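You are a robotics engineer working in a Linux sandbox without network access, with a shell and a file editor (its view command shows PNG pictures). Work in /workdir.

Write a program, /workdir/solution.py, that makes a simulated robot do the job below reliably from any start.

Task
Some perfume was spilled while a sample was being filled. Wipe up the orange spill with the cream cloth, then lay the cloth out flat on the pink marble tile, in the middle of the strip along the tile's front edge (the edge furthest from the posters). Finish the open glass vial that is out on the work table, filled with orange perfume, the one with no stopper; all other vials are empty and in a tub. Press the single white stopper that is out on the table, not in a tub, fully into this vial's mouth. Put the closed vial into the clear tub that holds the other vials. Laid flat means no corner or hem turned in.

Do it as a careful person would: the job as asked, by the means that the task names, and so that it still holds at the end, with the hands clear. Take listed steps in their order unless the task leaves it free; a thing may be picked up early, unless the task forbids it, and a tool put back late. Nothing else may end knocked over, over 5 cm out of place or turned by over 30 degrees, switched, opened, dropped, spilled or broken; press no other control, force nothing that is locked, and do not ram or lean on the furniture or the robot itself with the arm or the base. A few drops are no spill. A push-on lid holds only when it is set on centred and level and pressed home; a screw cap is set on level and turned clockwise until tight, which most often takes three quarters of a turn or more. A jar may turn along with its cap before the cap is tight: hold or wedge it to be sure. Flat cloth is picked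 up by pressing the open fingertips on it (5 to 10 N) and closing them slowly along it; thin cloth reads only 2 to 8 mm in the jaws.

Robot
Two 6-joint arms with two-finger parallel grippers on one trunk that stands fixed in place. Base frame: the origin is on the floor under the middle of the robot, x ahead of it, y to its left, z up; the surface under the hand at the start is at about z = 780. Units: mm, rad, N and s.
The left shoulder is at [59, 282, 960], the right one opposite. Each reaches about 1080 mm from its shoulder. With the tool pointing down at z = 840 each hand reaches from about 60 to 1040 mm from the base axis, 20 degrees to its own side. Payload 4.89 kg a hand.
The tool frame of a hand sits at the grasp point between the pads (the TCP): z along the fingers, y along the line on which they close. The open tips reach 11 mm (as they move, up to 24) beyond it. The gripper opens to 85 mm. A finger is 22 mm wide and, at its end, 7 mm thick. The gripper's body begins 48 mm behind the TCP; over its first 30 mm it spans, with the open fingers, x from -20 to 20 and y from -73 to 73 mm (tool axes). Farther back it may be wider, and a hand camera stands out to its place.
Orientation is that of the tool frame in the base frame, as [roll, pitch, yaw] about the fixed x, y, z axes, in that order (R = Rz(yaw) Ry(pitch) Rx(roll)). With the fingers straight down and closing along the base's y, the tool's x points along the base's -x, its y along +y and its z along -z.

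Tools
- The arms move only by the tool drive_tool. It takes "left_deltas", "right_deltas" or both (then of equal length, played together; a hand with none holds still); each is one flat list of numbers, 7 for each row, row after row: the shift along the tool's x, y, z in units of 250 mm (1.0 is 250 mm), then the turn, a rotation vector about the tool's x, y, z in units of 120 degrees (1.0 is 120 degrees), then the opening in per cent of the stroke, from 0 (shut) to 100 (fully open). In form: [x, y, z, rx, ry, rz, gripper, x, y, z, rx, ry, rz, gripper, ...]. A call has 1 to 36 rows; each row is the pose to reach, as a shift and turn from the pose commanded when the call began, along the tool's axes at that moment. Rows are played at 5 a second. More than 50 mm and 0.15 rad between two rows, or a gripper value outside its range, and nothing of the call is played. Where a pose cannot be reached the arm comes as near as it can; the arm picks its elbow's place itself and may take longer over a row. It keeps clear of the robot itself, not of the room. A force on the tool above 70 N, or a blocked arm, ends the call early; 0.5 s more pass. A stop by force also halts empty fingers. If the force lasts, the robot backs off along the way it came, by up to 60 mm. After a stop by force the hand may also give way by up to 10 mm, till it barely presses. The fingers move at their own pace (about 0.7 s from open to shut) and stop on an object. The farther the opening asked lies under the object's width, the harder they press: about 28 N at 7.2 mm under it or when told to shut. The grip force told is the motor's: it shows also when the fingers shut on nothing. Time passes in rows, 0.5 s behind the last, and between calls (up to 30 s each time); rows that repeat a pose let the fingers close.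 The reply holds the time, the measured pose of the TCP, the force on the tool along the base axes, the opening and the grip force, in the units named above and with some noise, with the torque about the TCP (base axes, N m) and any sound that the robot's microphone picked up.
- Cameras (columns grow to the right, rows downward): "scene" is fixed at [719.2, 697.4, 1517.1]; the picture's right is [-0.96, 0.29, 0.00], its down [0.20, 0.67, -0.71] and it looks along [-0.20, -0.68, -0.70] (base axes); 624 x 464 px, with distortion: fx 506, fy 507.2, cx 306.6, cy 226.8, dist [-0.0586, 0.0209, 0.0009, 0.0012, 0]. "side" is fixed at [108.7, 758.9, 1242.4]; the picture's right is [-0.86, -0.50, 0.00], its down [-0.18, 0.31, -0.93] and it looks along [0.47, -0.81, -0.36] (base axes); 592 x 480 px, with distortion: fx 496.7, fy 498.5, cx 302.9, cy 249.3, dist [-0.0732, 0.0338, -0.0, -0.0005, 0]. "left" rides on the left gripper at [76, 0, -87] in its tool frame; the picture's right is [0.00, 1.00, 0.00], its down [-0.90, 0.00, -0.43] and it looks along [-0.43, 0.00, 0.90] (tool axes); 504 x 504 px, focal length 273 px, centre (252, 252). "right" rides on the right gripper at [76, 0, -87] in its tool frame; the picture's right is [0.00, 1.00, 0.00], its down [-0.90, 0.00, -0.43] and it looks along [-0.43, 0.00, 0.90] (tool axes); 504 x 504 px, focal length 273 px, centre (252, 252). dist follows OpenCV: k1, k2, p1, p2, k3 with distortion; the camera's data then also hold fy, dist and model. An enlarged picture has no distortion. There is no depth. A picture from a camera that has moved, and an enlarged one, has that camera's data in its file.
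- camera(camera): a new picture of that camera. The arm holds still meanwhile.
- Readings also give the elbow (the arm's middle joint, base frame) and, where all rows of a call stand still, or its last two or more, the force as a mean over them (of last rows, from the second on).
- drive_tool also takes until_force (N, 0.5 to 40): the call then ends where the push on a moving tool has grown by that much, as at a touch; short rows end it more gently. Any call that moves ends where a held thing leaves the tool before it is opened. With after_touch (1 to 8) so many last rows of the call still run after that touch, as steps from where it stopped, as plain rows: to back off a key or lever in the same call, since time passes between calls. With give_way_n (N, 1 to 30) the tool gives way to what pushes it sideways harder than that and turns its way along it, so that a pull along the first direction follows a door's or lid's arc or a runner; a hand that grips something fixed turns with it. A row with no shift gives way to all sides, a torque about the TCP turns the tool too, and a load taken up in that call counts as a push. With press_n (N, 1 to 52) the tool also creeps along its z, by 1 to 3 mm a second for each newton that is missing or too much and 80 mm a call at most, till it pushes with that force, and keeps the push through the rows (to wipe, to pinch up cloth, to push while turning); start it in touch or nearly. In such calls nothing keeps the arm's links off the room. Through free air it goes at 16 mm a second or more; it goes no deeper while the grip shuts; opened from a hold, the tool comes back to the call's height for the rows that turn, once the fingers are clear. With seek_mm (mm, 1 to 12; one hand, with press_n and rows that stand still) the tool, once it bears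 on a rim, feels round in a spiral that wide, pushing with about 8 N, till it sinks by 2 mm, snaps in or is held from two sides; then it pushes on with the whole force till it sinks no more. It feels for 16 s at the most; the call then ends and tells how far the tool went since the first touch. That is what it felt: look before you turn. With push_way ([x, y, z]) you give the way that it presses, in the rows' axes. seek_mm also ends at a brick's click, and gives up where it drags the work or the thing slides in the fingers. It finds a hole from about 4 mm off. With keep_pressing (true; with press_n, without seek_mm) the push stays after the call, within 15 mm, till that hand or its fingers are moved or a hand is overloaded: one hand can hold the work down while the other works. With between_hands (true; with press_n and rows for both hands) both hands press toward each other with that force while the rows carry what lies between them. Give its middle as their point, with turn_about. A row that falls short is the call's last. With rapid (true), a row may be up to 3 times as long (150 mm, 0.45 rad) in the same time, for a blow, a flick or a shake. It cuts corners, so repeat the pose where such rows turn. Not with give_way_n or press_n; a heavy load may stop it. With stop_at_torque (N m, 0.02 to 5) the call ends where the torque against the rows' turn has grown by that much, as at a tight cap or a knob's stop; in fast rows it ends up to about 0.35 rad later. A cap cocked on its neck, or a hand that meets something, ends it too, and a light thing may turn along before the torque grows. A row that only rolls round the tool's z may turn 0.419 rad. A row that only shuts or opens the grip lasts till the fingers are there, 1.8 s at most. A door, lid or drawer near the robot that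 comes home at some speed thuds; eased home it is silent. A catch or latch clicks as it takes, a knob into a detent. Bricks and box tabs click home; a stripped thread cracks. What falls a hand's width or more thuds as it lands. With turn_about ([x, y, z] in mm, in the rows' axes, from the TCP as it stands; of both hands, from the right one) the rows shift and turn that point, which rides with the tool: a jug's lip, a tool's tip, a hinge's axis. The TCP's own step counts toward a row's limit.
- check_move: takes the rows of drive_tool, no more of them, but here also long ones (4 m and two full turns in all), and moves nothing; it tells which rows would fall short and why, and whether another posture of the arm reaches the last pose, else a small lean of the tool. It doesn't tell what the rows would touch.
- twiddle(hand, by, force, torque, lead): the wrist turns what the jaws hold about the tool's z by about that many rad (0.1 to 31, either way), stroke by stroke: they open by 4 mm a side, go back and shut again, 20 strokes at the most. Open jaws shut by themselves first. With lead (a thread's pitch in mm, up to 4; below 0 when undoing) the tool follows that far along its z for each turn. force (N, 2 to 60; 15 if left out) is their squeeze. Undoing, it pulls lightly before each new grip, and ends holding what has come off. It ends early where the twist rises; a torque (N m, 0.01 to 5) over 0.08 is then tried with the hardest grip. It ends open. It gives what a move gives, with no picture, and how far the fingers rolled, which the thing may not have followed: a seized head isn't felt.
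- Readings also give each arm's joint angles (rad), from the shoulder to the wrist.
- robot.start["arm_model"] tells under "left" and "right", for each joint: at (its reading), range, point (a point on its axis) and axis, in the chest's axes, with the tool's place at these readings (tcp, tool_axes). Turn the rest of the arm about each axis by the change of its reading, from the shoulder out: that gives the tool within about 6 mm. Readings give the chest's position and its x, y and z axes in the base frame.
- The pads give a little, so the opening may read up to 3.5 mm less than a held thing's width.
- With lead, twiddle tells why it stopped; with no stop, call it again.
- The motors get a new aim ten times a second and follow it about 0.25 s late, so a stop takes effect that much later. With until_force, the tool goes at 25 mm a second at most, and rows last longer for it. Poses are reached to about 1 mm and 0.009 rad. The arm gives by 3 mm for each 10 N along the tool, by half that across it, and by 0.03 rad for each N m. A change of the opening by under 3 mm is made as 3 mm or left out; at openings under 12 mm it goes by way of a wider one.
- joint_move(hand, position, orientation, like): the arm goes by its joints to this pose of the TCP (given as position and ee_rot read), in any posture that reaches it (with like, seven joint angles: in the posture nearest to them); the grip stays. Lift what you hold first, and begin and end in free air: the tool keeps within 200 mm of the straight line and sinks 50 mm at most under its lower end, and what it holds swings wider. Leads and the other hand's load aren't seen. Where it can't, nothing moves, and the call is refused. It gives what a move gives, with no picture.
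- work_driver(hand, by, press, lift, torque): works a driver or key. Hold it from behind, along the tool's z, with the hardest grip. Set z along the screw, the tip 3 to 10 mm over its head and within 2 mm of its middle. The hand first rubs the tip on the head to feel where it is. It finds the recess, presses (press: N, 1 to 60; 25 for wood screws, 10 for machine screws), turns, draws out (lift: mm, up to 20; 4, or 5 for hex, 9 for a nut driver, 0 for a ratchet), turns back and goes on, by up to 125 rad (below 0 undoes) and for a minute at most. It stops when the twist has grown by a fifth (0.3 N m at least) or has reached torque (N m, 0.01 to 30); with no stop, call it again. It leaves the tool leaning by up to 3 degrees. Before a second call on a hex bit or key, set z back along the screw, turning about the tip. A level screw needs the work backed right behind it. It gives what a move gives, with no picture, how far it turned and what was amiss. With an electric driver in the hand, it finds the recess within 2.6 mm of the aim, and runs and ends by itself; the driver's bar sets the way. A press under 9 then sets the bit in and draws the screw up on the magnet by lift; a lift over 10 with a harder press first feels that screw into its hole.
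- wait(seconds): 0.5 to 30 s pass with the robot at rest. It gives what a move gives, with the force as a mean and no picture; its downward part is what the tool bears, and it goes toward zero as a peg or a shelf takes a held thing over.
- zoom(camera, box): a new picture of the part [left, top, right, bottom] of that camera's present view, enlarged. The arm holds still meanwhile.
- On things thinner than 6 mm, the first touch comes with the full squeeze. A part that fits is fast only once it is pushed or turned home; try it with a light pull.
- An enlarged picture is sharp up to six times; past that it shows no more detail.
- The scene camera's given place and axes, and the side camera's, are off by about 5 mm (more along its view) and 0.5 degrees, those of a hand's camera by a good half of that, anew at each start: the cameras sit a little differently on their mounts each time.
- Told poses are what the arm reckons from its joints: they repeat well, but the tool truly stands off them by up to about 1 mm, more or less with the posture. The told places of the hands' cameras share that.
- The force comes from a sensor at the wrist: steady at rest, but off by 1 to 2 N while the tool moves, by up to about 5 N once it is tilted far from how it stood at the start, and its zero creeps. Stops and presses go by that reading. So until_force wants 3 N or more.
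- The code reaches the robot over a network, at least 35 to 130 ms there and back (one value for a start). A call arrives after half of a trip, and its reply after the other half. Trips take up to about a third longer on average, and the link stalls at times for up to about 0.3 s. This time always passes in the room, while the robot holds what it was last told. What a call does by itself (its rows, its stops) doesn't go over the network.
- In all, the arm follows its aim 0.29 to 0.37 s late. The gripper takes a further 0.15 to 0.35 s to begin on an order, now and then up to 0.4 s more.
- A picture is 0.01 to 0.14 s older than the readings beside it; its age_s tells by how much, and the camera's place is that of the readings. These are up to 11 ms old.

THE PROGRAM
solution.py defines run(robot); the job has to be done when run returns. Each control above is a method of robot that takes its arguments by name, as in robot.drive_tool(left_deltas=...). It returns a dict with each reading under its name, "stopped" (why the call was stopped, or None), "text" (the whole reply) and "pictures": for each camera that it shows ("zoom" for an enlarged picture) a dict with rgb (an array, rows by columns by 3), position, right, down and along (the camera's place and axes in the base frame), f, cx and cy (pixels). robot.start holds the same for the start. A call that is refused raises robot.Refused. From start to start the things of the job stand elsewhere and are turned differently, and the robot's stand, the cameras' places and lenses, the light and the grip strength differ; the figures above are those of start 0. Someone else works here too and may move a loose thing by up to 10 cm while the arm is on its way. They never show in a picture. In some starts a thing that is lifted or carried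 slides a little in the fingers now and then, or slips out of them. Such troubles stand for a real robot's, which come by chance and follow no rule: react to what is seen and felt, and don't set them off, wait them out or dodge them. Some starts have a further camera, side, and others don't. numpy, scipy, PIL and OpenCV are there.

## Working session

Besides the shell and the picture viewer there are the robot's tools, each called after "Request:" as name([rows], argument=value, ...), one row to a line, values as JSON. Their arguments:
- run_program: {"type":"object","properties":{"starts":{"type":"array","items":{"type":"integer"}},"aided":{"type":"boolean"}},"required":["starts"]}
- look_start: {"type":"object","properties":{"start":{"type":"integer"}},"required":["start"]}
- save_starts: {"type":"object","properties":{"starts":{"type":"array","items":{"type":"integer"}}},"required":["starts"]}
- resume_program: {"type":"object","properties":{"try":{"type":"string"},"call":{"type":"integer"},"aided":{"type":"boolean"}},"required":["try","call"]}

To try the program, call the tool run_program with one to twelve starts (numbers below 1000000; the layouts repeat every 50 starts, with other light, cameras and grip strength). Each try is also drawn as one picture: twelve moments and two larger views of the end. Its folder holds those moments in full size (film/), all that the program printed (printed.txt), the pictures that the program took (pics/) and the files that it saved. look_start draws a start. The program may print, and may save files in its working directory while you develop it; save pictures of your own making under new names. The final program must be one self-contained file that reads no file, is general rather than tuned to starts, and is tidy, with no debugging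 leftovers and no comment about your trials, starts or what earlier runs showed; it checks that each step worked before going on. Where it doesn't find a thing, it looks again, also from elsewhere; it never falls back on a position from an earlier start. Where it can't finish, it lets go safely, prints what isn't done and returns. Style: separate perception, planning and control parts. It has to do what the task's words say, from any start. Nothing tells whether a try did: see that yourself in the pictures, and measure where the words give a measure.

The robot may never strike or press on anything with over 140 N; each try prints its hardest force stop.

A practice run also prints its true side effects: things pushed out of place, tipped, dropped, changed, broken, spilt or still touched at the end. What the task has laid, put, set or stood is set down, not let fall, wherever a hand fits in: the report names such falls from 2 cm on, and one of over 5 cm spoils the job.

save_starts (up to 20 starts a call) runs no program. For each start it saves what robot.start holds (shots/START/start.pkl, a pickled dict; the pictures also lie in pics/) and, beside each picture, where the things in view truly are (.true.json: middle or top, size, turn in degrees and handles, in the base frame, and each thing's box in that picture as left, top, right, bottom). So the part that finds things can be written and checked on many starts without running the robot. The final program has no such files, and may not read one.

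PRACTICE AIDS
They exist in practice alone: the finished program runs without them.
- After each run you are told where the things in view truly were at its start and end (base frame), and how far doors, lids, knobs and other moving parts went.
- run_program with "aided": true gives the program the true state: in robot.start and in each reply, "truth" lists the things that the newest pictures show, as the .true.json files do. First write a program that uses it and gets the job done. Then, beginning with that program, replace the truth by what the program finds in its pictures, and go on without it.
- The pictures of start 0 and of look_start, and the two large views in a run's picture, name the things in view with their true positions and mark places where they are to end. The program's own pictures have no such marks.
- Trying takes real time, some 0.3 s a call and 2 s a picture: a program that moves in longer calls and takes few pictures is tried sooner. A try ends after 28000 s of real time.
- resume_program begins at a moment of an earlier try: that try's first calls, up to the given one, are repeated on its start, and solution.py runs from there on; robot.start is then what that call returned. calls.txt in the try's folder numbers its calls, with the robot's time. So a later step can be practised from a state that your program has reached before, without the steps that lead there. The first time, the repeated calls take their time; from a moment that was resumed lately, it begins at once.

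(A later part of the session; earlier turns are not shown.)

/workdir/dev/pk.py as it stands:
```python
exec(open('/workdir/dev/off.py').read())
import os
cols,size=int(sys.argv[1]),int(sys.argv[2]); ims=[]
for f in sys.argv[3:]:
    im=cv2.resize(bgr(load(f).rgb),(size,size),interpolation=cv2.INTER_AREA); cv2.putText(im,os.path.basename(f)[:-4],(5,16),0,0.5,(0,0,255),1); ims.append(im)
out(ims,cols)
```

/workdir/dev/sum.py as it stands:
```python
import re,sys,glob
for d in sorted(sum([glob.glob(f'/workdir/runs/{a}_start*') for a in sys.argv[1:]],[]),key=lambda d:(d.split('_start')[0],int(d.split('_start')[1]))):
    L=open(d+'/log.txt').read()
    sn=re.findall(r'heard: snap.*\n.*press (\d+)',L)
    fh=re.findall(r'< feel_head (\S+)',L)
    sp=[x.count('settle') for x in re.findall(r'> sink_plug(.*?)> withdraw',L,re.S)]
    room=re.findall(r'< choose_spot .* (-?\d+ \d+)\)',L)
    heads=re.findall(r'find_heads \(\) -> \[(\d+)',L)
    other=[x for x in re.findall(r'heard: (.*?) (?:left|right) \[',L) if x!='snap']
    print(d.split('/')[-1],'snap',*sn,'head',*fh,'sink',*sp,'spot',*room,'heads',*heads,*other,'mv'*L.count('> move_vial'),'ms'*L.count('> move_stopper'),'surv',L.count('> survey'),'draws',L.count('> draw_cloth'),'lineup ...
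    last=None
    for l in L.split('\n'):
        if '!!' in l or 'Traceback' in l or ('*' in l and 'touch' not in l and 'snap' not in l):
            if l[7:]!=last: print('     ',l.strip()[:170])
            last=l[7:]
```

Request:
run_program(starts=[103,124,154,155,166,668,732,769,822,873,411,150])

```text
start 103: the program ran to its end; ended at 419 s after 268 calls; force stops 0; side effects: none; picture: runs/023_start103/film.png
truly, at the start (base frame, mm): cleaning cloth middle [804.0, -35.0, 784.0], its own corners [[751.0, 41.0, 785.0], [723.0, -76.0, 783.0], [856.0, -110.0, 784.0], [883.0, 4.0, 786.0]], 98% lying open; pink tile front edge top [680.0, -50.0, 780.0], turned -90.0 degrees; glass vial middle [774.0, 175.0, 798.0], turned -140.0 degrees; vial tub top [911.0, 110.0, 782.0], turned -88.0 degrees; vial stopper middle [560.0, -149.0, 783.0], turned 54.0 degrees; vial stopper middle [848.0, 121.0, 804.0], turned -172.0 degrees; vial stopper middle [862.0, 145.0, 804.0], turned 114.0 degrees; glass vial middle [848.0, 121.0, 800.0], turned -172.0 degrees; vial stopper middle [794.0, -271.0, 794.0], turned -130.0 degrees; vial stopper middle [850.0, 73.0, 804.0], turned 151.0 degrees; vial stopper middle [795.0, -264.0, 785.0], turned -127.0 degrees; vial stopper middle [869.0, 101.0, 804.0], turned 77.0 degrees; vial stopper middle [794.0, -266.0, 789.0], turned -145.0 degrees; vial stopper middle [889.0, 144.0, 804.0], turned 40.0 degrees; vial stopper middle [800.0, -262.0, 788.0], turned -173.0 degrees; vial stopper middle [795.0, -275.0, 788.0], turned -4.0 degrees
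truly, at the end (base frame, mm): cleaning cloth middle [680.0, -46.0, 782.0], its own corners [[606.0, 14.0, 784.0], [614.0, -109.0, 783.0], [751.0, -104.0, 784.0], [743.0, 16.0, 786.0]], 100% lying open; pink tile front edge top [680.0, -50.0, 780.0], turned -90.0 degrees; glass vial middle [859.0, 86.0, 800.0], turned -71.0 degrees; vial tub top [911.0, 110.0, 782.0], turned -88.0 degrees

start 124: the program ran to its end; ended at 372 s after 232 calls; force stops 0; side effects: none; picture: runs/023_start124/film.png
truly, at the start (base frame, mm): cleaning cloth middle [804.0, 15.0, 784.0], its own corners [[751.0, 91.0, 785.0], [723.0, -26.0, 783.0], [856.0, -60.0, 784.0], [883.0, 54.0, 786.0]], 98% lying open; pink tile front edge top [680.0, 0.0, 780.0], turned -90.0 degrees; glass vial middle [689.0, -13.0, 798.0], turned -136.0 degrees; vial tub top [759.0, 207.0, 782.0], turned 157.0 degrees; vial stopper middle [751.0, 278.0, 804.0], turned 36.0 degrees; vial stopper middle [727.0, 230.0, 804.0], turned 174.0 degrees; vial stopper middle [769.0, 248.0, 804.0], turned -38.0 degrees; glass vial middle [751.0, 278.0, 800.0], turned 36.0 degrees; vial stopper middle [796.0, 260.0, 804.0], turned 73.0 degrees; vial stopper middle [744.0, 211.0, 804.0], turned 137.0 degrees; vial stopper middle [769.0, 217.0, 804.0], turned -112.0 degrees; glass vial middle [727.0, 230.0, 800.0], turned 174.0 degrees; glass vial middle [769.0, 248.0, 800.0], turned -38.0 degrees; vial stopper middle [723.0, 187.0, 804.0], turned -85.0 degrees; vial stopper middle [811.0, 236.0, 804.0], turned -1.0 degrees; vial stopper middle [742.0, 192.0, 804.0], turned 26.0 degrees
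truly, at the end (base frame, mm): cleaning cloth middle [678.0, 0.0, 782.0], its own corners [[607.0, 63.0, 785.0], [610.0, -60.0, 783.0], [747.0, -61.0, 785.0], [744.0, 60.0, 787.0]], 100% lying open; pink tile front edge top [680.0, 0.0, 780.0], turned -90.0 degrees; glass vial middle [758.0, 265.0, 800.0], turned -165.0 degrees; vial tub top [759.0, 207.0, 782.0], turned 157.0 degrees

start 154: the program ran to its end; ended at 988 s after 669 calls; force stops 0; side effects: none; picture: runs/023_start154/film.png
truly, at the start (base frame, mm): cleaning cloth middle [754.0, 65.0, 784.0], its own corners [[701.0, 141.0, 785.0], [673.0, 24.0, 783.0], [806.0, -10.0, 784.0], [833.0, 104.0, 786.0]], 98% lying open; pink tile front edge top [630.0, 50.0, 780.0], turned -90.0 degrees; glass vial middle [332.0, 69.0, 798.0], turned -36.0 degrees; vial tub top [754.0, 270.0, 782.0], turned -110.0 degrees; vial stopper middle [699.0, 304.0, 804.0], turned 166.0 degrees; vial stopper middle [722.0, 321.0, 804.0], turned 92.0 degrees; vial stopper middle [510.0, -49.0, 783.0], turned 54.0 degrees; vial stopper middle [747.0, 310.0, 804.0], turned 18.0 degrees; vial stopper middle [712.0, 278.0, 804.0], turned 55.0 degrees; vial stopper middle [684.0, 259.0, 804.0], turned 129.0 degrees; glass vial middle [699.0, 304.0, 800.0], turned 166.0 degrees; vial stopper middle [765.0, 305.0, 804.0], turned -56.0 degrees; vial stopper middle [744.0, 280.0, 804.0], turned -19.0 degrees; glass vial middle [712.0, 278.0, 800.0], turned 55.0 degrees; glass vial middle [684.0, 259.0, 800.0], turned 129.0 degrees; vial stopper middle [765.0, 273.0, 804.0], turned -167.0 degrees
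truly, at the end (base frame, mm): cleaning cloth middle [627.0, 51.0, 782.0], its own corners [[556.0, 114.0, 784.0], [559.0, -9.0, 783.0], [696.0, -9.0, 784.0], [693.0, 111.0, 787.0]], 100% lying open; pink tile front edge top [630.0, 50.0, 780.0], turned -90.0 degrees; glass vial middle [697.0, 268.0, 800.0], turned -15.0 degrees; vial tub top [754.0, 270.0, 782.0], turned -110.0 degrees

start 155: the program ran to its end; ended at 430 s after 273 calls; force stops 0; side effects: none; picture: runs/023_start155/film.png
truly, at the start (base frame, mm): cleaning cloth middle [804.0, -35.0, 784.0], its own corners [[751.0, 41.0, 785.0], [723.0, -76.0, 783.0], [856.0, -110.0, 784.0], [883.0, 4.0, 786.0]], 98% lying open; pink tile front edge top [680.0, -50.0, 780.0], turned -90.0 degrees; glass vial middle [514.0, 165.0, 798.0], turned -4.0 degrees; vial tub top [755.0, 142.0, 782.0], turned 114.0 degrees; vial stopper middle [560.0, -149.0, 783.0], turned 54.0 degrees; vial stopper middle [686.0, 145.0, 804.0], turned 121.0 degrees; vial stopper middle [715.0, 152.0, 804.0], turned -128.0 degrees; glass vial middle [686.0, 145.0, 800.0], turned 121.0 degrees; vial stopper middle [712.0, 132.0, 804.0], turned -165.0 degrees; vial stopper middle [703.0, 107.0, 804.0], turned 158.0 degrees; vial stopper middle [747.0, 181.0, 804.0], turned 131.0 degrees; vial stopper middle [732.0, 143.0, 804.0], turned -17.0 degrees; glass vial middle [715.0, 152.0, 800.0], turned -128.0 degrees; vial stopper middle [747.0, 155.0, 804.0], turned 94.0 degrees; vial stopper middle [728.0, 122.0, 804.0], turned -54.0 degrees; glass vial middle [712.0, 132.0, 800.0], turned -165.0 degrees
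truly, at the end (base frame, mm): cleaning cloth middle [679.0, -49.0, 782.0], its own corners [[609.0, 14.0, 785.0], [610.0, -108.0, 783.0], [747.0, -110.0, 784.0], [746.0, 10.0, 787.0]], 100% lying open; pink tile front edge top [680.0, -50.0, 780.0], turned -90.0 degrees; glass vial middle [794.0, 181.0, 800.0], turned 19.0 degrees; vial tub top [755.0, 142.0, 782.0], turned 114.0 degrees

start 166: the program ran to its end; ended at 826 s after 674 calls; force stops 0; side effects: none; picture: runs/023_start166/film.png
truly, at the start (base frame, mm): cleaning cloth middle [804.0, 15.0, 784.0], its own corners [[751.0, 91.0, 785.0], [723.0, -26.0, 783.0], [856.0, -60.0, 784.0], [883.0, 54.0, 786.0]], 98% lying open; pink tile front edge top [680.0, 0.0, 780.0], turned -90.0 degrees; glass vial middle [723.0, 256.0, 798.0], turned 13.0 degrees; vial tub top [878.0, 220.0, 782.0], turned 179.0 degrees; vial stopper middle [560.0, -99.0, 783.0], turned 54.0 degrees; vial stopper middle [840.0, 230.0, 804.0], turned -164.0 degrees; vial stopper middle [845.0, 283.0, 804.0], turned 58.0 degrees; glass vial middle [840.0, 230.0, 800.0], turned -164.0 degrees; glass vial middle [845.0, 283.0, 800.0], turned 58.0 degrees; vial stopper middle [852.0, 188.0, 804.0], turned -63.0 degrees; vial stopper middle [862.0, 218.0, 804.0], turned 159.0 degrees; vial stopper middle [846.0, 159.0, 804.0], turned -174.0 degrees; vial stopper middle [872.0, 262.0, 804.0], turned -16.0 degrees; vial stopper middle [868.0, 199.0, 804.0], turned 48.0 degrees; glass vial middle [852.0, 188.0, 800.0], turned -63.0 degrees; glass vial middle [862.0, 218.0, 800.0], turned 159.0 degrees
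truly, at the end (base frame, mm): cleaning cloth middle [677.0, 0.0, 782.0], its own corners [[605.0, 62.0, 785.0], [609.0, -61.0, 783.0], [746.0, -60.0, 784.0], [742.0, 60.0, 787.0]], 100% lying open; pink tile front edge top [680.0, 0.0, 780.0], turned -90.0 degrees; glass vial middle [752.0, 277.0, 786.0], turned -1.0 degrees; vial tub top [878.0, 220.0, 782.0], turned 179.0 degrees
Not done: put the vial into the tub (the loose stopper was not found).

start 668: the program ran to its end; ended at 366 s after 224 calls; force stops 0; side effects: none; picture: runs/023_start668/film.png
truly, at the start (base frame, mm): cleaning cloth middle [804.0, 15.0, 784.0], its own corners [[751.0, 91.0, 785.0], [723.0, -26.0, 783.0], [856.0, -60.0, 784.0], [883.0, 54.0, 786.0]], 98% lying open; pink tile front edge top [680.0, 0.0, 780.0], turned -90.0 degrees; glass vial middle [417.0, 115.0, 798.0], turned 77.0 degrees; vial tub top [768.0, 225.0, 782.0], turned -93.0 degrees; vial stopper middle [560.0, -99.0, 783.0], turned 54.0 degrees; vial stopper middle [706.0, 242.0, 804.0], turned -177.0 degrees; vial stopper middle [704.0, 194.0, 804.0], turned 146.0 degrees; vial stopper middle [722.0, 264.0, 804.0], turned 109.0 degrees; vial stopper middle [726.0, 220.0, 804.0], turned 72.0 degrees; glass vial middle [706.0, 242.0, 800.0], turned -177.0 degrees; glass vial middle [704.0, 194.0, 800.0], turned 146.0 degrees; glass vial middle [722.0, 264.0, 800.0], turned 109.0 degrees; glass vial middle [726.0, 220.0, 800.0], turned 72.0 degrees; vial stopper middle [749.0, 261.0, 804.0], turned 35.0 degrees; vial stopper middle [755.0, 231.0, 804.0], turned -2.0 degrees; vial stopper middle [757.0, 187.0, 804.0], turned -76.0 degrees
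truly, at the end (base frame, mm): cleaning cloth middle [678.0, 0.0, 782.0], its own corners [[607.0, 63.0, 784.0], [610.0, -60.0, 783.0], [747.0, -60.0, 784.0], [744.0, 60.0, 787.0]], 100% lying open; pink tile front edge top [680.0, 0.0, 780.0], turned -90.0 degrees; glass vial middle [715.0, 207.0, 800.0], turned -179.0 degrees; vial tub top [768.0, 225.0, 782.0], turned -93.0 degrees

start 732: the program ran to its end; ended at 317 s after 195 calls; force stops 0; side effects: none; picture: runs/023_start732/film.png
truly, at the start (base frame, mm): cleaning cloth middle [804.0, -35.0, 784.0], its own corners [[751.0, 41.0, 785.0], [723.0, -76.0, 783.0], [856.0, -110.0, 784.0], [883.0, 4.0, 786.0]], 98% lying open; pink tile front edge top [680.0, -50.0, 780.0], turned -90.0 degrees; glass vial middle [694.0, -9.0, 798.0], turned -92.0 degrees; vial tub top [682.0, 182.0, 782.0], turned -87.0 degrees; vial stopper middle [618.0, 192.0, 804.0], turned -171.0 degrees; vial stopper middle [632.0, 216.0, 804.0], turned 115.0 degrees; vial stopper middle [622.0, 144.0, 804.0], turned 152.0 degrees; vial stopper middle [640.0, 173.0, 804.0], turned 78.0 degrees; glass vial middle [618.0, 192.0, 800.0], turned -171.0 degrees; vial stopper middle [659.0, 216.0, 804.0], turned 41.0 degrees; vial stopper middle [669.0, 187.0, 804.0], turned 4.0 degrees; glass vial middle [632.0, 216.0, 800.0], turned 115.0 degrees; glass vial middle [622.0, 144.0, 800.0], turned 152.0 degrees; glass vial middle [640.0, 173.0, 800.0], turned 78.0 degrees; vial stopper middle [678.0, 218.0, 804.0], turned -33.0 degrees; vial stopper middle [675.0, 143.0, 804.0], turned -70.0 degrees
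truly, at the end (base frame, mm): cleaning cloth middle [678.0, -52.0, 782.0], its own corners [[608.0, 12.0, 785.0], [609.0, -111.0, 783.0], [746.0, -113.0, 784.0], [745.0, 7.0, 787.0]], 100% lying open; pink tile front edge top [680.0, -50.0, 780.0], turned -90.0 degrees; glass vial middle [630.0, 157.0, 800.0], turned -21.0 degrees; vial tub top [682.0, 182.0, 782.0], turned -87.0 degrees

start 769: the program ran to its end; ended at 354 s after 217 calls; force stops 0; side effects: none; picture: runs/023_start769/film.png
truly, at the start (base frame, mm): cleaning cloth middle [804.0, 15.0, 784.0], its own corners [[751.0, 91.0, 785.0], [723.0, -26.0, 783.0], [856.0, -60.0, 784.0], [883.0, 54.0, 786.0]], 98% lying open; pink tile front edge top [680.0, 0.0, 780.0], turned -90.0 degrees; glass vial middle [673.0, 33.0, 798.0], turned -18.0 degrees; vial tub top [814.0, 179.0, 782.0], turned 71.0 degrees; vial stopper middle [560.0, -99.0, 783.0], turned 54.0 degrees; vial stopper middle [794.0, -221.0, 794.0], turned -130.0 degrees; vial stopper middle [794.0, -216.0, 789.0], turned -145.0 degrees; vial stopper middle [795.0, -214.0, 785.0], turned -127.0 degrees; vial stopper middle [795.0, -225.0, 788.0], turned -4.0 degrees; vial stopper middle [806.0, -256.0, 788.0], turned -111.0 degrees; vial stopper middle [805.0, -231.0, 787.0], turned -123.0 degrees; vial stopper middle [803.0, -250.0, 785.0], turned -36.0 degrees; vial stopper middle [815.0, -239.0, 798.0], turned -152.0 degrees; vial stopper middle [818.0, -262.0, 789.0], turned -92.0 degrees; vial stopper middle [800.0, -212.0, 788.0], turned -173.0 degrees; vial stopper middle [815.0, -273.0, 785.0], turned -85.0 degrees
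truly, at the end (base frame, mm): cleaning cloth middle [678.0, 0.0, 782.0], its own corners [[608.0, 63.0, 784.0], [609.0, -60.0, 783.0], [746.0, -62.0, 784.0], [745.0, 58.0, 787.0]], 100% lying open; pink tile front edge top [680.0, 0.0, 780.0], turned -90.0 degrees; glass vial middle [870.0, 181.0, 800.0], turned 32.0 degrees; vial tub top [814.0, 179.0, 782.0], turned 71.0 degrees

start 822: the program ran to its end; ended at 313 s after 193 calls; force stops 0; side effects: none; picture: runs/023_start822/film.png
truly, at the start (base frame, mm): cleaning cloth middle [804.0, 15.0, 784.0], its own corners [[751.0, 91.0, 785.0], [723.0, -26.0, 783.0], [856.0, -60.0, 784.0], [883.0, 54.0, 786.0]], 98% lying open; pink tile front edge top [680.0, 0.0, 780.0], turned -90.0 degrees; glass vial middle [625.0, 31.0, 798.0], turned -2.0 degrees; vial tub top [861.0, 220.0, 782.0], turned 38.0 degrees; vial stopper middle [560.0, -99.0, 783.0], turned 54.0 degrees; vial stopper middle [794.0, -221.0, 794.0], turned -130.0 degrees; vial stopper middle [795.0, -214.0, 785.0], turned -127.0 degrees; vial stopper middle [794.0, -216.0, 789.0], turned -145.0 degrees; vial stopper middle [795.0, -225.0, 788.0], turned -4.0 degrees; vial stopper middle [800.0, -212.0, 788.0], turned -173.0 degrees; vial stopper middle [806.0, -256.0, 788.0], turned -111.0 degrees; vial stopper middle [815.0, -239.0, 798.0], turned -152.0 degrees; vial stopper middle [813.0, -212.0, 788.0], turned -118.0 degrees; vial stopper middle [805.0, -231.0, 787.0], turned -123.0 degrees; vial stopper middle [805.0, -204.0, 794.0], turned -103.0 degrees; vial stopper middle [802.0, -220.0, 791.0], turned -58.0 degrees
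truly, at the end (base frame, mm): cleaning cloth middle [678.0, 0.0, 782.0], its own corners [[607.0, 62.0, 784.0], [611.0, -61.0, 783.0], [748.0, -60.0, 784.0], [744.0, 60.0, 787.0]], 100% lying open; pink tile front edge top [680.0, 0.0, 780.0], turned -90.0 degrees; glass vial middle [909.0, 191.0, 800.0], turned 14.0 degrees; vial tub top [861.0, 220.0, 782.0], turned 38.0 degrees

start 873: the program ran to its end; ended at 316 s after 197 calls; force stops 0; side effects: none; picture: runs/023_start873/film.png
truly, at the start (base frame, mm): cleaning cloth middle [804.0, 15.0, 784.0], its own corners [[751.0, 91.0, 785.0], [723.0, -26.0, 783.0], [856.0, -60.0, 784.0], [883.0, 54.0, 786.0]], 98% lying open; pink tile front edge top [680.0, 0.0, 780.0], turned -90.0 degrees; glass vial middle [700.0, 45.0, 798.0], turned 45.0 degrees; vial tub top [729.0, 212.0, 782.0], turned -62.0 degrees; vial stopper middle [670.0, 222.0, 804.0], turned 140.0 degrees; vial stopper middle [667.0, 194.0, 804.0], turned -146.0 degrees; vial stopper middle [694.0, 233.0, 804.0], turned 66.0 degrees; vial stopper middle [560.0, -99.0, 783.0], turned 54.0 degrees; vial stopper middle [711.0, 243.0, 804.0], turned -8.0 degrees; vial stopper middle [695.0, 186.0, 804.0], turned 103.0 degrees; vial stopper middle [715.0, 211.0, 804.0], turned 29.0 degrees; glass vial middle [670.0, 222.0, 800.0], turned 140.0 degrees; vial stopper middle [732.0, 253.0, 804.0], turned -156.0 degrees; glass vial middle [667.0, 194.0, 800.0], turned -146.0 degrees; vial stopper middle [691.0, 152.0, 804.0], turned 177.0 degrees; vial stopper middle [735.0, 222.0, 804.0], turned -119.0 degrees
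truly, at the end (base frame, mm): cleaning cloth middle [679.0, 0.0, 782.0], its own corners [[608.0, 63.0, 784.0], [610.0, -60.0, 783.0], [747.0, -61.0, 784.0], [745.0, 59.0, 787.0]], 100% lying open; pink tile front edge top [680.0, 0.0, 780.0], turned -90.0 degrees; glass vial middle [693.0, 167.0, 800.0], turned 144.0 degrees; vial tub top [729.0, 212.0, 782.0], turned -62.0 degrees

start 411: the program ran to its end; ended at 274 s after 179 calls; force stops 0; side effects: none; picture: runs/023_start411/film.png
truly, at the start (base frame, mm): cleaning cloth middle [854.0, -35.0, 784.0], its own corners [[801.0, 41.0, 785.0], [773.0, -76.0, 783.0], [906.0, -110.0, 784.0], [933.0, 4.0, 786.0]], 98% lying open; pink tile front edge top [730.0, -50.0, 780.0], turned -90.0 degrees; glass vial middle [659.0, 225.0, 798.0], turned -21.0 degrees; vial tub top [785.0, 180.0, 782.0], turned 80.0 degrees; vial stopper middle [729.0, 221.0, 804.0], turned 87.0 degrees; vial stopper middle [722.0, 180.0, 804.0], turned 124.0 degrees; vial stopper middle [744.0, 196.0, 804.0], turned 161.0 degrees; vial stopper middle [610.0, -149.0, 783.0], turned 54.0 degrees; glass vial middle [729.0, 221.0, 800.0], turned 87.0 degrees; vial stopper middle [737.0, 152.0, 804.0], turned -125.0 degrees; glass vial middle [722.0, 180.0, 800.0], turned 124.0 degrees; vial stopper middle [757.0, 210.0, 804.0], turned -162.0 degrees; vial stopper middle [752.0, 178.0, 804.0], turned -88.0 degrees; vial stopper middle [766.0, 193.0, 804.0], turned -51.0 degrees; glass vial middle [744.0, 196.0, 800.0], turned 161.0 degrees; vial stopper middle [758.0, 149.0, 804.0], turned -14.0 degrees
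truly, at the end (base frame, mm): cleaning cloth middle [728.0, -50.0, 782.0], its own corners [[657.0, 12.0, 785.0], [659.0, -110.0, 783.0], [797.0, -111.0, 784.0], [794.0, 9.0, 787.0]], 100% lying open; pink tile front edge top [730.0, -50.0, 780.0], turned -90.0 degrees; glass vial middle [840.0, 192.0, 800.0], turned 25.0 degrees; vial tub top [785.0, 180.0, 782.0], turned 80.0 degrees

start 150: the program ran to its end; ended at 419 s after 303 calls; force stops 0; side effects: none; picture: runs/023_start150/film.png
truly, at the start (base frame, mm): cleaning cloth middle [754.0, 65.0, 784.0], its own corners [[701.0, 141.0, 785.0], [673.0, 24.0, 783.0], [806.0, -10.0, 784.0], [833.0, 104.0, 786.0]], 98% lying open; pink tile front edge top [630.0, 50.0, 780.0], turned -90.0 degrees; glass vial middle [573.0, 324.0, 798.0], turned 55.0 degrees; vial tub top [793.0, 249.0, 782.0], turned 62.0 degrees; vial stopper middle [753.0, 305.0, 804.0], turned 69.0 degrees; vial stopper middle [733.0, 269.0, 804.0], turned 106.0 degrees; vial stopper middle [759.0, 277.0, 804.0], turned 143.0 degrees; vial stopper middle [776.0, 286.0, 804.0], turned -180.0 degrees; glass vial middle [753.0, 305.0, 800.0], turned 69.0 degrees; vial stopper middle [761.0, 258.0, 804.0], turned -106.0 degrees; vial stopper middle [779.0, 267.0, 804.0], turned -69.0 degrees; glass vial middle [733.0, 269.0, 800.0], turned 106.0 degrees; vial stopper middle [739.0, 238.0, 804.0], turned -143.0 degrees; glass vial middle [759.0, 277.0, 800.0], turned 143.0 degrees; vial stopper middle [744.0, -166.0, 789.0], turned -145.0 degrees; glass vial middle [776.0, 286.0, 800.0], turned -180.0 degrees
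truly, at the end (base frame, mm): cleaning cloth middle [629.0, 50.0, 782.0], its own corners [[558.0, 113.0, 785.0], [560.0, -10.0, 783.0], [697.0, -11.0, 784.0], [695.0, 110.0, 787.0]], 100% lying open; pink tile front edge top [630.0, 50.0, 780.0], turned -90.0 degrees; glass vial middle [623.0, 332.0, 786.0], turned -2.0 degrees; vial tub top [793.0, 249.0, 782.0], turned 62.0 degrees; vial stopper middle [623.0, 336.0, 786.0], turned -10.0 degrees
Not done: put the vial into the tub (the hand has no room round the stopper).
```

```bash
cd /workdir && python3 dev/sum.py 023 | cut -c1-200
```

```text
023_start103 snap 18 head 4.66 0.16 sink 6 spot 55 0 heads 18   surv 2 draws 2 lineups 2 ['38.84']
      153.6 !! INJECT drop T([659.8 -14.5 900.2])
      164.1 !! line_up what the right hand held slipped out
023_start124 snap 18 head 0.36 sink 1 spot -60 0 heads 18 mv  surv 2 draws 2 lineups 2 ['40.67']
      174.3 !! INJECT drop T([ 619.4 -107.7  900.3])
      183.8 !! line_up what the right hand held slipped out
023_start150 snap 18 head 0.96 sink 1 spot -75 0 heads 18 18 18 18 18  msmsmsms surv 2 draws 2 lineups 1 ['39.20']
      237.1 !! INJECT drop T([622.1 313.1 844.1])
      245.1 !! lower_into_tub what the left hand held slipped out
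      307.7 !! move_stopper the hand has no room round the stopper
023_start154 snap 18 head 0.86 -0.44 -0.34 sink 1 spot 35 0 35 0 heads 18 18 18 18  msmsms surv 12 draws 2 lineups 1 ['154.94']
      258.5 !! INJECT drop T([482.6 148.9 845.9])
      267.6 !! lower_into_tub what the left hand held slipped out
      535.9 !! move_stopper the loose stopper was not found
023_start155 snap 18 head 0.76 -0.84 -0.84 sink 1 spot 80 0 80 0 heads 18 18 pop  ms surv 2 draws 2 lineups 1 ['42.51']
      223.9 !! INJECT drop T([570.4 168.9 844.6])
      231.4 !! lower_into_tub what the left hand held slipped out
      331.6     * None heard: pop right [488.2 192.4 805.3] [-0.5  0.2  1.1] w 11.60
023_start166 snap 18 head 0.86 sink 1 spot -35 0 heads 18 18 18 18 18  msmsmsms surv 13 draws 2 lineups 1 ['181.03']
      177.4 !! close_vial the vial does not stand with the stopper in its mouth
      222.8 !! INJECT drop T([748.2 258.9 844.1])
      229.4 !! lower_into_tub what the left hand held slipped out
      376.8 !! move_stopper the loose stopper was not found
023_start411 snap 18 head 0.46 -0.64 -0.54 sink 1 spot 45 0 heads 18   surv 1 draws 2 lineups 1 ['26.89']
      226.0 !! INJECT pop
023_start668 snap 18 head 0.46 sink 1 spot 50 0 50 0 heads 18 18   surv 2 draws 2 lineups 1 ['41.49']
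      257.8 !! INJECT drop T([550.7 156.9 845.5])
      265.2 !! lower_into_tub what the left hand held slipped out
023_start732 snap 18 head 0.76 sink 1 spot 55 0 heads 18 mv  surv 1 draws 2 lineups 1 ['28.45']
      96.9 !! INJECT drop T([695.6 -84.6 820.2])
023_start769 snap 18 head 0.06 sink 6 spot 35 0 heads 18 mv  surv 1 draws 2 lineups 1 ['29.00']
      215.8 !! INJECT plug off
023_start822 snap 18 head -0.04 sink 1 spot 0 0 heads 18 mv  surv 1 draws 2 lineups 1 ['28.12']
      203.9 !! INJECT plug off
023_start873 snap 18 head 0.26 sink 1 spot 80 0 heads 18 mv  surv 1 draws 2 lineups 1 ['28.30']
      208.8 !! INJECT plug off
```

```bash
cd /workdir && sed -n '/INJECT/,/> press_home/p' runs/023_start103/log.txt | grep -v refine_tub | cut -c1-170 | sed -n '8,75p'; echo; sed -n '/> withdraw/,/> press_home/p' runs/023_start166/log.txt | cut -c1-170 | head -24
```

```text
 175.0 > stances_for_stopper
 175.0 < stances_for_stopper (([3] T([731.79 308.09 936.43])) ([3] T([670.58 269.02 936.43])) ([3] T([635.   155.9  936.43])))
 175.0 > take_stopper
 183.6     refine_lying_stopper (V29) -> (S([ 529.99 -123.77  786.48],[ 0.97 -0.2  -0.15]) 0.03)
 183.6 > survey
 207.3     find_tubs () -> (P(910.2,110.3,92.5) P(851.1,-273.4,103.0))
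 220.8     refine_lying_stopper (V36) -> (S([933.27 -78.78 786.48],[-0.72 -0.68 -0.15]) 0.16)
 223.8     refine_lying_stopper (V37) -> (S([685.96  -1.79 786.48],[-0.97  0.17 -0.15]) 0.53)
 223.8 > can_take
 223.8 < can_take True
 223.8 > grip_stopper
 227.9     refine_lying_stopper (V38) -> (S([685.36  -2.29 786.48],[-0.97  0.17 -0.15]) 0.52)
 230.8     settle 1 [-0.1   0.2   0.78]
 232.7     * stopped in row 6 (right hand): touch  right [692.6  -4.  806.7] [0.3 0.4 2.1] w 28.50
 236.0     grasp stopper 11.00 18.10 T([693.   -4.5 807. ])
 236.0 < grip_stopper S([-7.42  0.85 20.7 ],[ 0.65 -0.    0.76])
 236.0 < take_stopper S([-7.42  0.85 20.7 ],[ 0.65 -0.    0.76])
 237.3 > line_up
 245.2 > measure_over_vial
 245.2     refine_vial (V39) -> ([774.11 175.1 ] 0.47)
 245.2     refine_vial (V40) -> ([773.28 174.88] 0.49)
 245.2     trace_wand (V39) -> (S([774.5  173.06 865.57],[-0.02  0.08 -1.  ]) 0.52)
 245.2     trace_wand (V40) -> (S([771.02 173.12 871.08],[-0.08 -0.03 -1.  ]) 0.32)
 245.2     merge_stoppers () -> S([771.29 171.81 869.14],[-0.11  0.05 -0.99])
 245.2 < measure_over_vial S([-6.64 -0.45 16.34],[0.71 0.08 0.7 ])
 246.9 > measure_over_vial
 246.9     refine_vial (V41) -> ([773.39 175.37] 0.45)
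 246.9     refine_vial (V42) -> ([773.6  173.45] 0.48)
 246.9     trace_wand (V41) -> (S([772.8  175.28 864.07],[-0.  0. -1.]) 0.59)
 246.9     trace_wand (V42) -> (S([768.82 174.1  862.48],[ 0.2   0.06 -0.98]) 0.67)
 246.9     merge_stoppers () -> S([768.9  174.14 862.09],[ 0.2   0.06 -0.98])
 246.9 < measure_over_vial S([-1.96 -0.24 15.23],[0.55 0.08 0.83])
 249.1 > measure_over_vial
 249.1     refine_vial (V43) -> ([774.05 175.31] 0.46)
 249.1     refine_vial (V44) -> ([773.63 173.66] 0.48)
 249.1     trace_wand (V43) -> (S([773.38 174.87 865.17],[ 0.   -0.01 -1.  ]) 0.60)
 249.1     trace_wand (V44) -> (S([773.51 174.59 864.36],[-0.01 -0.   -1.  ]) 0.53)
 249.1     merge_stoppers () -> S([773.42 174.88 865.01],[-0.   -0.02 -1.  ])
 249.1 < measure_over_vial S([-1.91  0.09 15.39],[0.55 0.06 0.83])
 249.1 < line_up S([-1.91  0.09 15.39],[0.55 0.06 0.83])
 249.1 > sink_plug
 257.0     settle 4 [0.01 0.12 0.05]
 258.6     * stopped in row 5 (right hand): touch  right [763.  172.8 838.8] [ 0.3 -0.7  1.2] w 10.60
 268.9     settle 8 [-0.17 -0.31  0.1 ]
 270.8     * stopped in row 6 (right hand): touch  right [763.3 173.2 837.8] [ 0.3 -1.   0.8] w 10.60
 275.4     settle 3 [ 0.25 -0.04 -0.06]
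 277.2     * stopped in row 6 (right hand): touch  right [763.8 172.6 837.8] [ 0.6 -1.   1.3] w 10.60
 282.9     settle 4 [0.16 0.33 0.22]
 284.4     * stopped in row 4 (right hand): touch  right [762.2 172.6 839.7] [ 0.2 -0.5  0.7] w 10.60
 287.7     settle 2 [ 0.23 -0.04 -0.24]
 289.0     * stopped in row 4 (right hand): touch  right [762.9 173.4 840.1] [ 0.8 -1.2  0.6] w 10.60
 293.4     settle 3 [-0.24 -0.17 -0.19]
 294.9     * stopped in row 4 (right hand): touch  right [763.2 172.3 840.1] [ 0.5 -1.1  0.8] w 10.60
 295.8 > withdraw
 310.6     refine_lying_stopper (V45) -> (S([801.23 173.39 786.48],[-0.99 -0.07 -0.15]) 0.13)
 310.6     refine_vial (V45) -> ([773.44 175.83] 0.35)
 310.6     is_open (V45) -> False
 310.6 > free_yaw
 310.6 < free_yaw -8.45
 310.6 > hover_over_vial
 314.0     refine_vial (V46) -> ([777.39 174.56] 0.25)
 314.0 > feel_head
 317.5     settle 0 [ 0.15 -0.36  0.44]
 320.1     * stopped in row 10 (left hand): touch  left [777.9 174.8 849.4] [-0.7  0.6  0.9] w 0.00
 320.1 < feel_head 4.66
 321.2 > grip_vial
 321.2 > hover_over_vial
 323.2     refine_vial (V47) -> ([773.17 175.76] 0.36)

 163.0 > withdraw
 177.4     refine_lying_stopper (V34) -> (S([744.54 259.41 786.48],[-0.77 -0.62 -0.15]) 0.10)
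 177.4     refine_vial (V34) -> ([724.22 256.11] 0.33)
 177.4     is_open (V34) -> True
 177.4 !! close_vial the vial does not stand with the stopper in its mouth
 177.4 > close_vial
 179.4     refine_lying_stopper (V35) -> (S([744.24 259.74 786.48],[-0.76 -0.64 -0.15]) 0.10)
 179.4     refine_vial (V35) -> ([724.25 256.14] 0.33)
 179.4     is_open (V35) -> False
 179.4 > free_yaw
 179.4 < free_yaw -2.23
 179.4 > hover_over_vial
 182.8     refine_vial (V36) -> ([723.34 256.22] 0.35)
 182.8 > feel_head
 185.9     settle 0 [-0.21 -0.06 -0.26]
 189.5     * stopped in row 15 (left hand): touch  left [723.6 256.  845.6] [-0.2 -0.4  1.1] w 0.00
 189.5 < feel_head 0.86
 189.5 > press_home
```

```bash
cd /workdir && sed -n '/> stand_vial_up/,/> choose_spot/p' runs/023_start155/log.txt | grep -v refine_tub | cut -c1-170 | head -70;  sed -n '/> stand_vial_up/,/not found/p' runs/023_start166/log.txt | grep -v refine_tub | cut -c1-170 | head -8; sed -n '/INJECT/,/not found/p' runs/023_start154/log.txt | grep -v refine_tub | cut -c1-170 | head -48
```

```text
 282.8 > stand_vial_up
 282.8 > move_stopper
 290.9     refine_lying_stopper (V56) -> (S([563.02 210.26 786.48],[ 0.15 -0.98 -0.15]) 0.63)
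 290.9     is_in_vial (V56) -> True
 290.9 > can_take
 290.9 < can_take False
 290.9 > can_take
 290.9 < can_take False
 290.9 > can_take
 290.9 < can_take False
 290.9 > can_take
 290.9 < can_take False
 290.9 > can_take
 290.9 < can_take False
 290.9 > can_take
 290.9 < can_take False
 290.9 > can_take
 290.9 < can_take False
 290.9 > can_take
 290.9 < can_take True
 290.9 > grip_stopper
 296.0     refine_lying_stopper (V57) -> (S([563.2  210.72 786.48],[ 0.14 -0.98 -0.15]) 0.55)
 298.7     settle 1 [-0.29 -0.31 -0.33]
 300.9     * stopped in row 6 (right hand): touch  right [563.8 211.1 803.6] [0.  0.4 0.9] w 28.30
 303.6     grasp stopper 11.60 19.30 T([563.5 210.9 804.1])
 303.6 < grip_stopper S([ 0.1   0.29 17.62],[ 0.99 -0.    0.15])
 303.6 > carry_low
 316.7     refine_lying_stopper (V58) -> (S([482.95 192.23 786.48],[-0.99 -0.   -0.15]) 0.70)
 316.7     is_in_vial (V58) -> True
 316.7 > take_stopper
 318.7     refine_lying_stopper (V59) -> (S([482.94 191.99 786.48],[-0.99 -0.   -0.15]) 0.67)
 318.7     is_in_vial (V59) -> True
 318.7 > can_take
 318.7 < can_take True
 318.7 > grip_stopper
 323.0     refine_lying_stopper (V60) -> (S([482.63 192.3  786.48],[-0.99  0.01 -0.15]) 0.62)
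 326.9     settle 2 [ 0.15  0.44 -0.15]
 328.9     * stopped in row 6 (right hand): touch  right [488.  192.2 804.9] [-0.6 -0.1  2.2] w 27.90
 331.6     * None heard: pop right [488.2 192.4 805.3] [-0.5  0.2  1.1] w 11.60
 331.6     grasp stopper 11.60 19.20 T([488.2 192.4 805.3])
 331.6 < grip_stopper S([-8.24 -0.07 17.81],[ 0.64 -0.    0.77])
 331.6 < take_stopper S([-8.24 -0.07 17.81],[ 0.64 -0.    0.77])
 338.6     * stopped in row 9 (right hand): touch  right [445.5 192.7 825.3] [ 1.6 -0.4  1. ] w 11.60
 338.6 > withdraw
 341.1     * None heard: snap right [445.4 192.7 825.2] [ 1.2 -0.9  0.3] w 23.60
 353.6     refine_lying_stopper (V61) -> (S([489.24 192.55 786.48],[-0.93 -0.33 -0.15]) 0.15)
 353.6     refine_vial (V61) -> ([466.06 191.41] 0.47)
 353.6     is_open (V61) -> False
 353.6 > free_yaw
 353.6 < free_yaw -12.55
 353.6 > hover_over_vial
 356.7     refine_vial (V62) -> ([465.91 191.65] 0.41)
 356.7 > feel_head
 360.0     settle 0 [ 0.24 -0.34  0.24]
 363.8     * stopped in row 15 (left hand): touch  left [466.1 191.8 843.9] [0.6 1.5 1.5] w 0.00
 363.8 < feel_head -0.84
 363.8 > press_home
 365.7     press 10 tip [466.89 191.46 818.56] [ 0.4  1.3 10.5]
 367.6     press 18 tip [467.09 191.14 818.26] [ 0.1  1.2 17.6]
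 369.6     press 24 tip [467.51 191.03 818.06] [ 0.2  1.5 25.1]
 371.1 > feel_head
 373.9     settle 0 [-0.02 -0.16 -0.56]
 377.8     * stopped in row 15 (left hand): touch  left [465.8 192.  843.9] [0.3 0.8 1.5] w 0.00
 377.8 < feel_head -0.84
 379.3 > choose_spot
 246.4 > stand_vial_up
 246.4 > move_stopper
 249.8 > survey
 269.2     find_tubs () -> (P(876.5,220.0,-1.1) P(852.3,-226.2,105.4))
 283.2     refine_lying_stopper (V54) -> (S([887.04 -80.78 786.48],[ 0.58  0.8  -0.15]) 0.30)
 285.5     refine_lying_stopper (V55) -> (S([932.85 -31.13 786.48],[-0.72 -0.68 -0.15]) 0.30)
 287.8     refine_lying_stopper (V56) -> (S([887.24 -80.39 786.48],[ 0.58  0.8  -0.15]) 0.29)
 290.1     refine_lying_stopper (V57) -> (S([932.86 -30.85 786.48],[-0.72 -0.68 -0.15]) 0.31)
 258.5 !! INJECT drop T([482.6 148.9 845.9])
 267.6 !! lower_into_tub what the left hand held slipped out
 269.3 > stow_vial
 279.6     find_heads () -> [18]
 283.6     refine_lying_stopper (V46) -> (S([374.97  75.01 786.48],[-0.93  0.34 -0.15]) 0.02)
 283.6     refine_vial (V46) -> ([343.37  71.23] 0.01)
 283.6 > survey
 302.8     find_tubs () -> (P(753.6,269.8,69.7) P(800.3,-174.6,106.1))
 317.5     refine_lying_stopper (V53) -> (S([487.29 195.45 786.48],[-0.07 -0.99 -0.15]) 0.51)
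 317.5     is_in_vial (V53) -> True
 317.5 > close_vial
 319.5     refine_lying_stopper (V54) -> (S([487.59 195.38 786.48],[-0.07 -0.99 -0.15]) 0.52)
 319.5     is_in_vial (V54) -> True
 319.5 > stand_vial_up
 319.5 > move_stopper
 327.3     refine_lying_stopper (V55) -> (S([487.96 194.92 786.48],[-0.13 -0.98 -0.15]) 0.40)
 327.3 > survey
 351.7     find_tubs () -> (P(799.8,-174.2,106.4) P(753.5,270.2,69.8))
 363.9     refine_lying_stopper (V62) -> (S([880.84  18.51 786.48],[-0.72 -0.68 -0.15]) 0.28)
 366.2     refine_lying_stopper (V63) -> (S([831.89 -27.85 786.48],[ 0.75  0.64 -0.15]) 0.22)
 369.7     refine_lying_stopper (V64) -> (S([487.64 194.87 786.48],[-0.13 -0.98 -0.15]) 0.45)
 369.7 > can_take
 369.7 < can_take True
 369.7 > grip_stopper
 374.6     refine_lying_stopper (V65) -> (S([487.71 195.92 786.48],[-0.14 -0.98 -0.15]) 0.42)
 376.2     settle 0 [0.37 0.01 0.34]
 381.7     grasp stopper 11.20 20.10 T([487.3 196.1 804.5])
 381.7 < grip_stopper S([ 0.13 -0.44 18.01],[0.99 0.   0.15])
 381.7 > carry_low
 394.5     refine_lying_stopper (V66) -> (S([502.59 178.26 786.48],[-0.99 -0.08 -0.15]) 0.36)
 394.5 > survey
 420.3     find_tubs () -> (P(753.8,270.0,69.8) P(800.0,-174.1,106.5))
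 432.4     refine_lying_stopper (V73) -> (S([833.81 -29.29 786.48],[ 0.66  0.73 -0.15]) 0.17)
 434.7     refine_lying_stopper (V74) -> (S([882.18  19.68 786.48],[-0.72 -0.67 -0.15]) 0.15)
 438.0     refine_lying_stopper (V75) -> (S([502.72 178.43 786.48],[-0.99 -0.08 -0.15]) 0.37)
 441.6     refine_lying_stopper (V76) -> (S([830.23 -28.77 786.48],[ 0.74  0.66 -0.15]) 0.11)
 444.1     refine_lying_stopper (V77) -> (S([881.03  18.89 786.48],[-0.72 -0.68 -0.15]) 0.29)
 444.1 > survey
 467.5     find_tubs () -> (P(753.0,270.3,69.9) P(800.5,-172.2,104.9))
 479.4     refine_lying_stopper (V84) -> (S([832.44 -28.75 786.48],[ 0.7   0.7  -0.15]) 0.23)
 481.9     refine_lying_stopper (V85) -> (S([882.22  19.56 786.48],[-0.72 -0.67 -0.15]) 0.15)
 484.0     refine_lying_stopper (V86) -> (S([881.21  18.85 786.48],[-0.72 -0.68 -0.15]) 0.28)
 486.4     refine_lying_stopper (V87) -> (S([831.36 -27.29 786.48],[ 0.74  0.65 -0.15]) 0.24)
 488.8     refine_lying_stopper (V88) -> (S([867.99 101.5  786.48],[-0.99  0.07 -0.15]) 0.06)
 488.8 > survey
 512.4     find_tubs () -> (P(800.6,-175.8,105.4) P(753.6,270.3,69.9))
 525.3     refine_lying_stopper (V95) -> (S([881.13  18.59 786.48],[-0.72 -0.68 -0.15]) 0.29)
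 527.8     refine_lying_stopper (V96) -> (S([833.79 -29.42 786.48],[ 0.66  0.73 -0.15]) 0.17)
```

```bash
cd /workdir && grep -n -B6 -A14 "heard: pop" runs/017_start888028/log.txt | cut -c1-170; grep -l "heard: pop" runs/*/log.txt; python3 dev/pk.py 4 400 runs/023_start103/v039.pkl runs/023_start103/v04[0-6].pkl runs/023_start166/v03[45].pkl runs/023_start154/v066.pkl runs/023_start166/v047.pkl
```

```text
81- 224.2 > choose_spot
82- 224.2 < choose_spot (4.39 [-35.  35.] [3] 0)
83- 224.2 > grip_vial
84- 229.0     refine_vial (V36) -> ([359.84  -2.54] 0.39)
85- 232.3     settle 1 [-0.37 -0.42  0.44]
86- 234.9     grasp vial 12.10 15.60 T([360.   -2.1 830.4])
87: 241.7     * None heard: pop left [639.1  88.7 843.7] [-0.3 -0.5 -0.4] w 11.30
88- 246.2     refine_tub (V40) -> (P(745.1,165.6,118.9) 0.93)
89- 248.8     settle 1 [0.08 0.06 0.44]
90- 252.3     settle 1 [-0.28  0.35 -0.06]
91- 255.3     * stopped in row 12 (left hand): touch  left [732.9 118.5 832.2] [0.3 0.1 0.8] w 11.30
92- 267.7 end, cpu 22.44
runs/017_start888028/log.txt
runs/023_start155/log.txt
```

View /workdir/view/m.jpg

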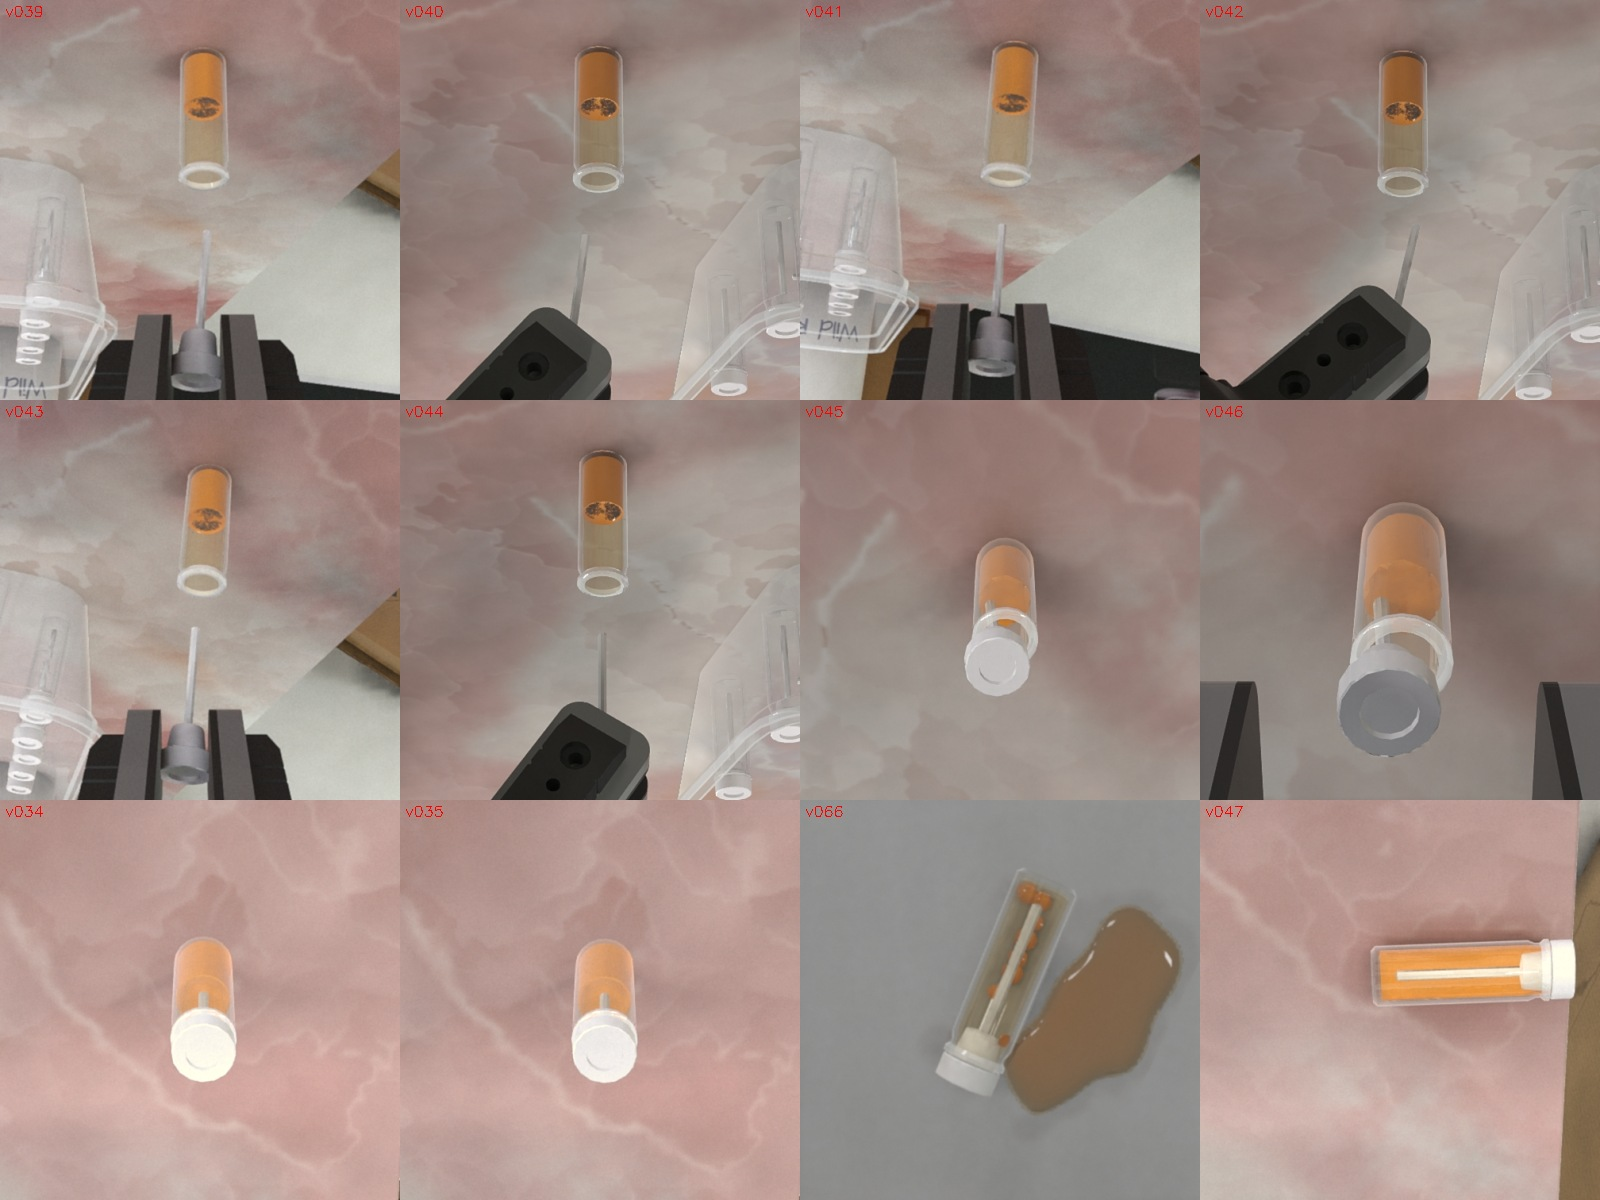

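```bash
cd /workdir && grep -c heard runs/023_start154/log.txt; grep -n "heard" runs/023_start154/log.txt | cut -c1-150; python3 dev/pk.py 4 400 runs/023_start154/v05[345].pkl runs/023_start154/v06[45].pkl runs/022_start154/v053.pkl runs/022_start154/v088.pkl runs/023_start155/v060.pkl
```

```text
1
92: 222.3     * None heard: snap left [334.2  68.4 843.3] [-0.6 -0.3 18. ] w 0.00
```

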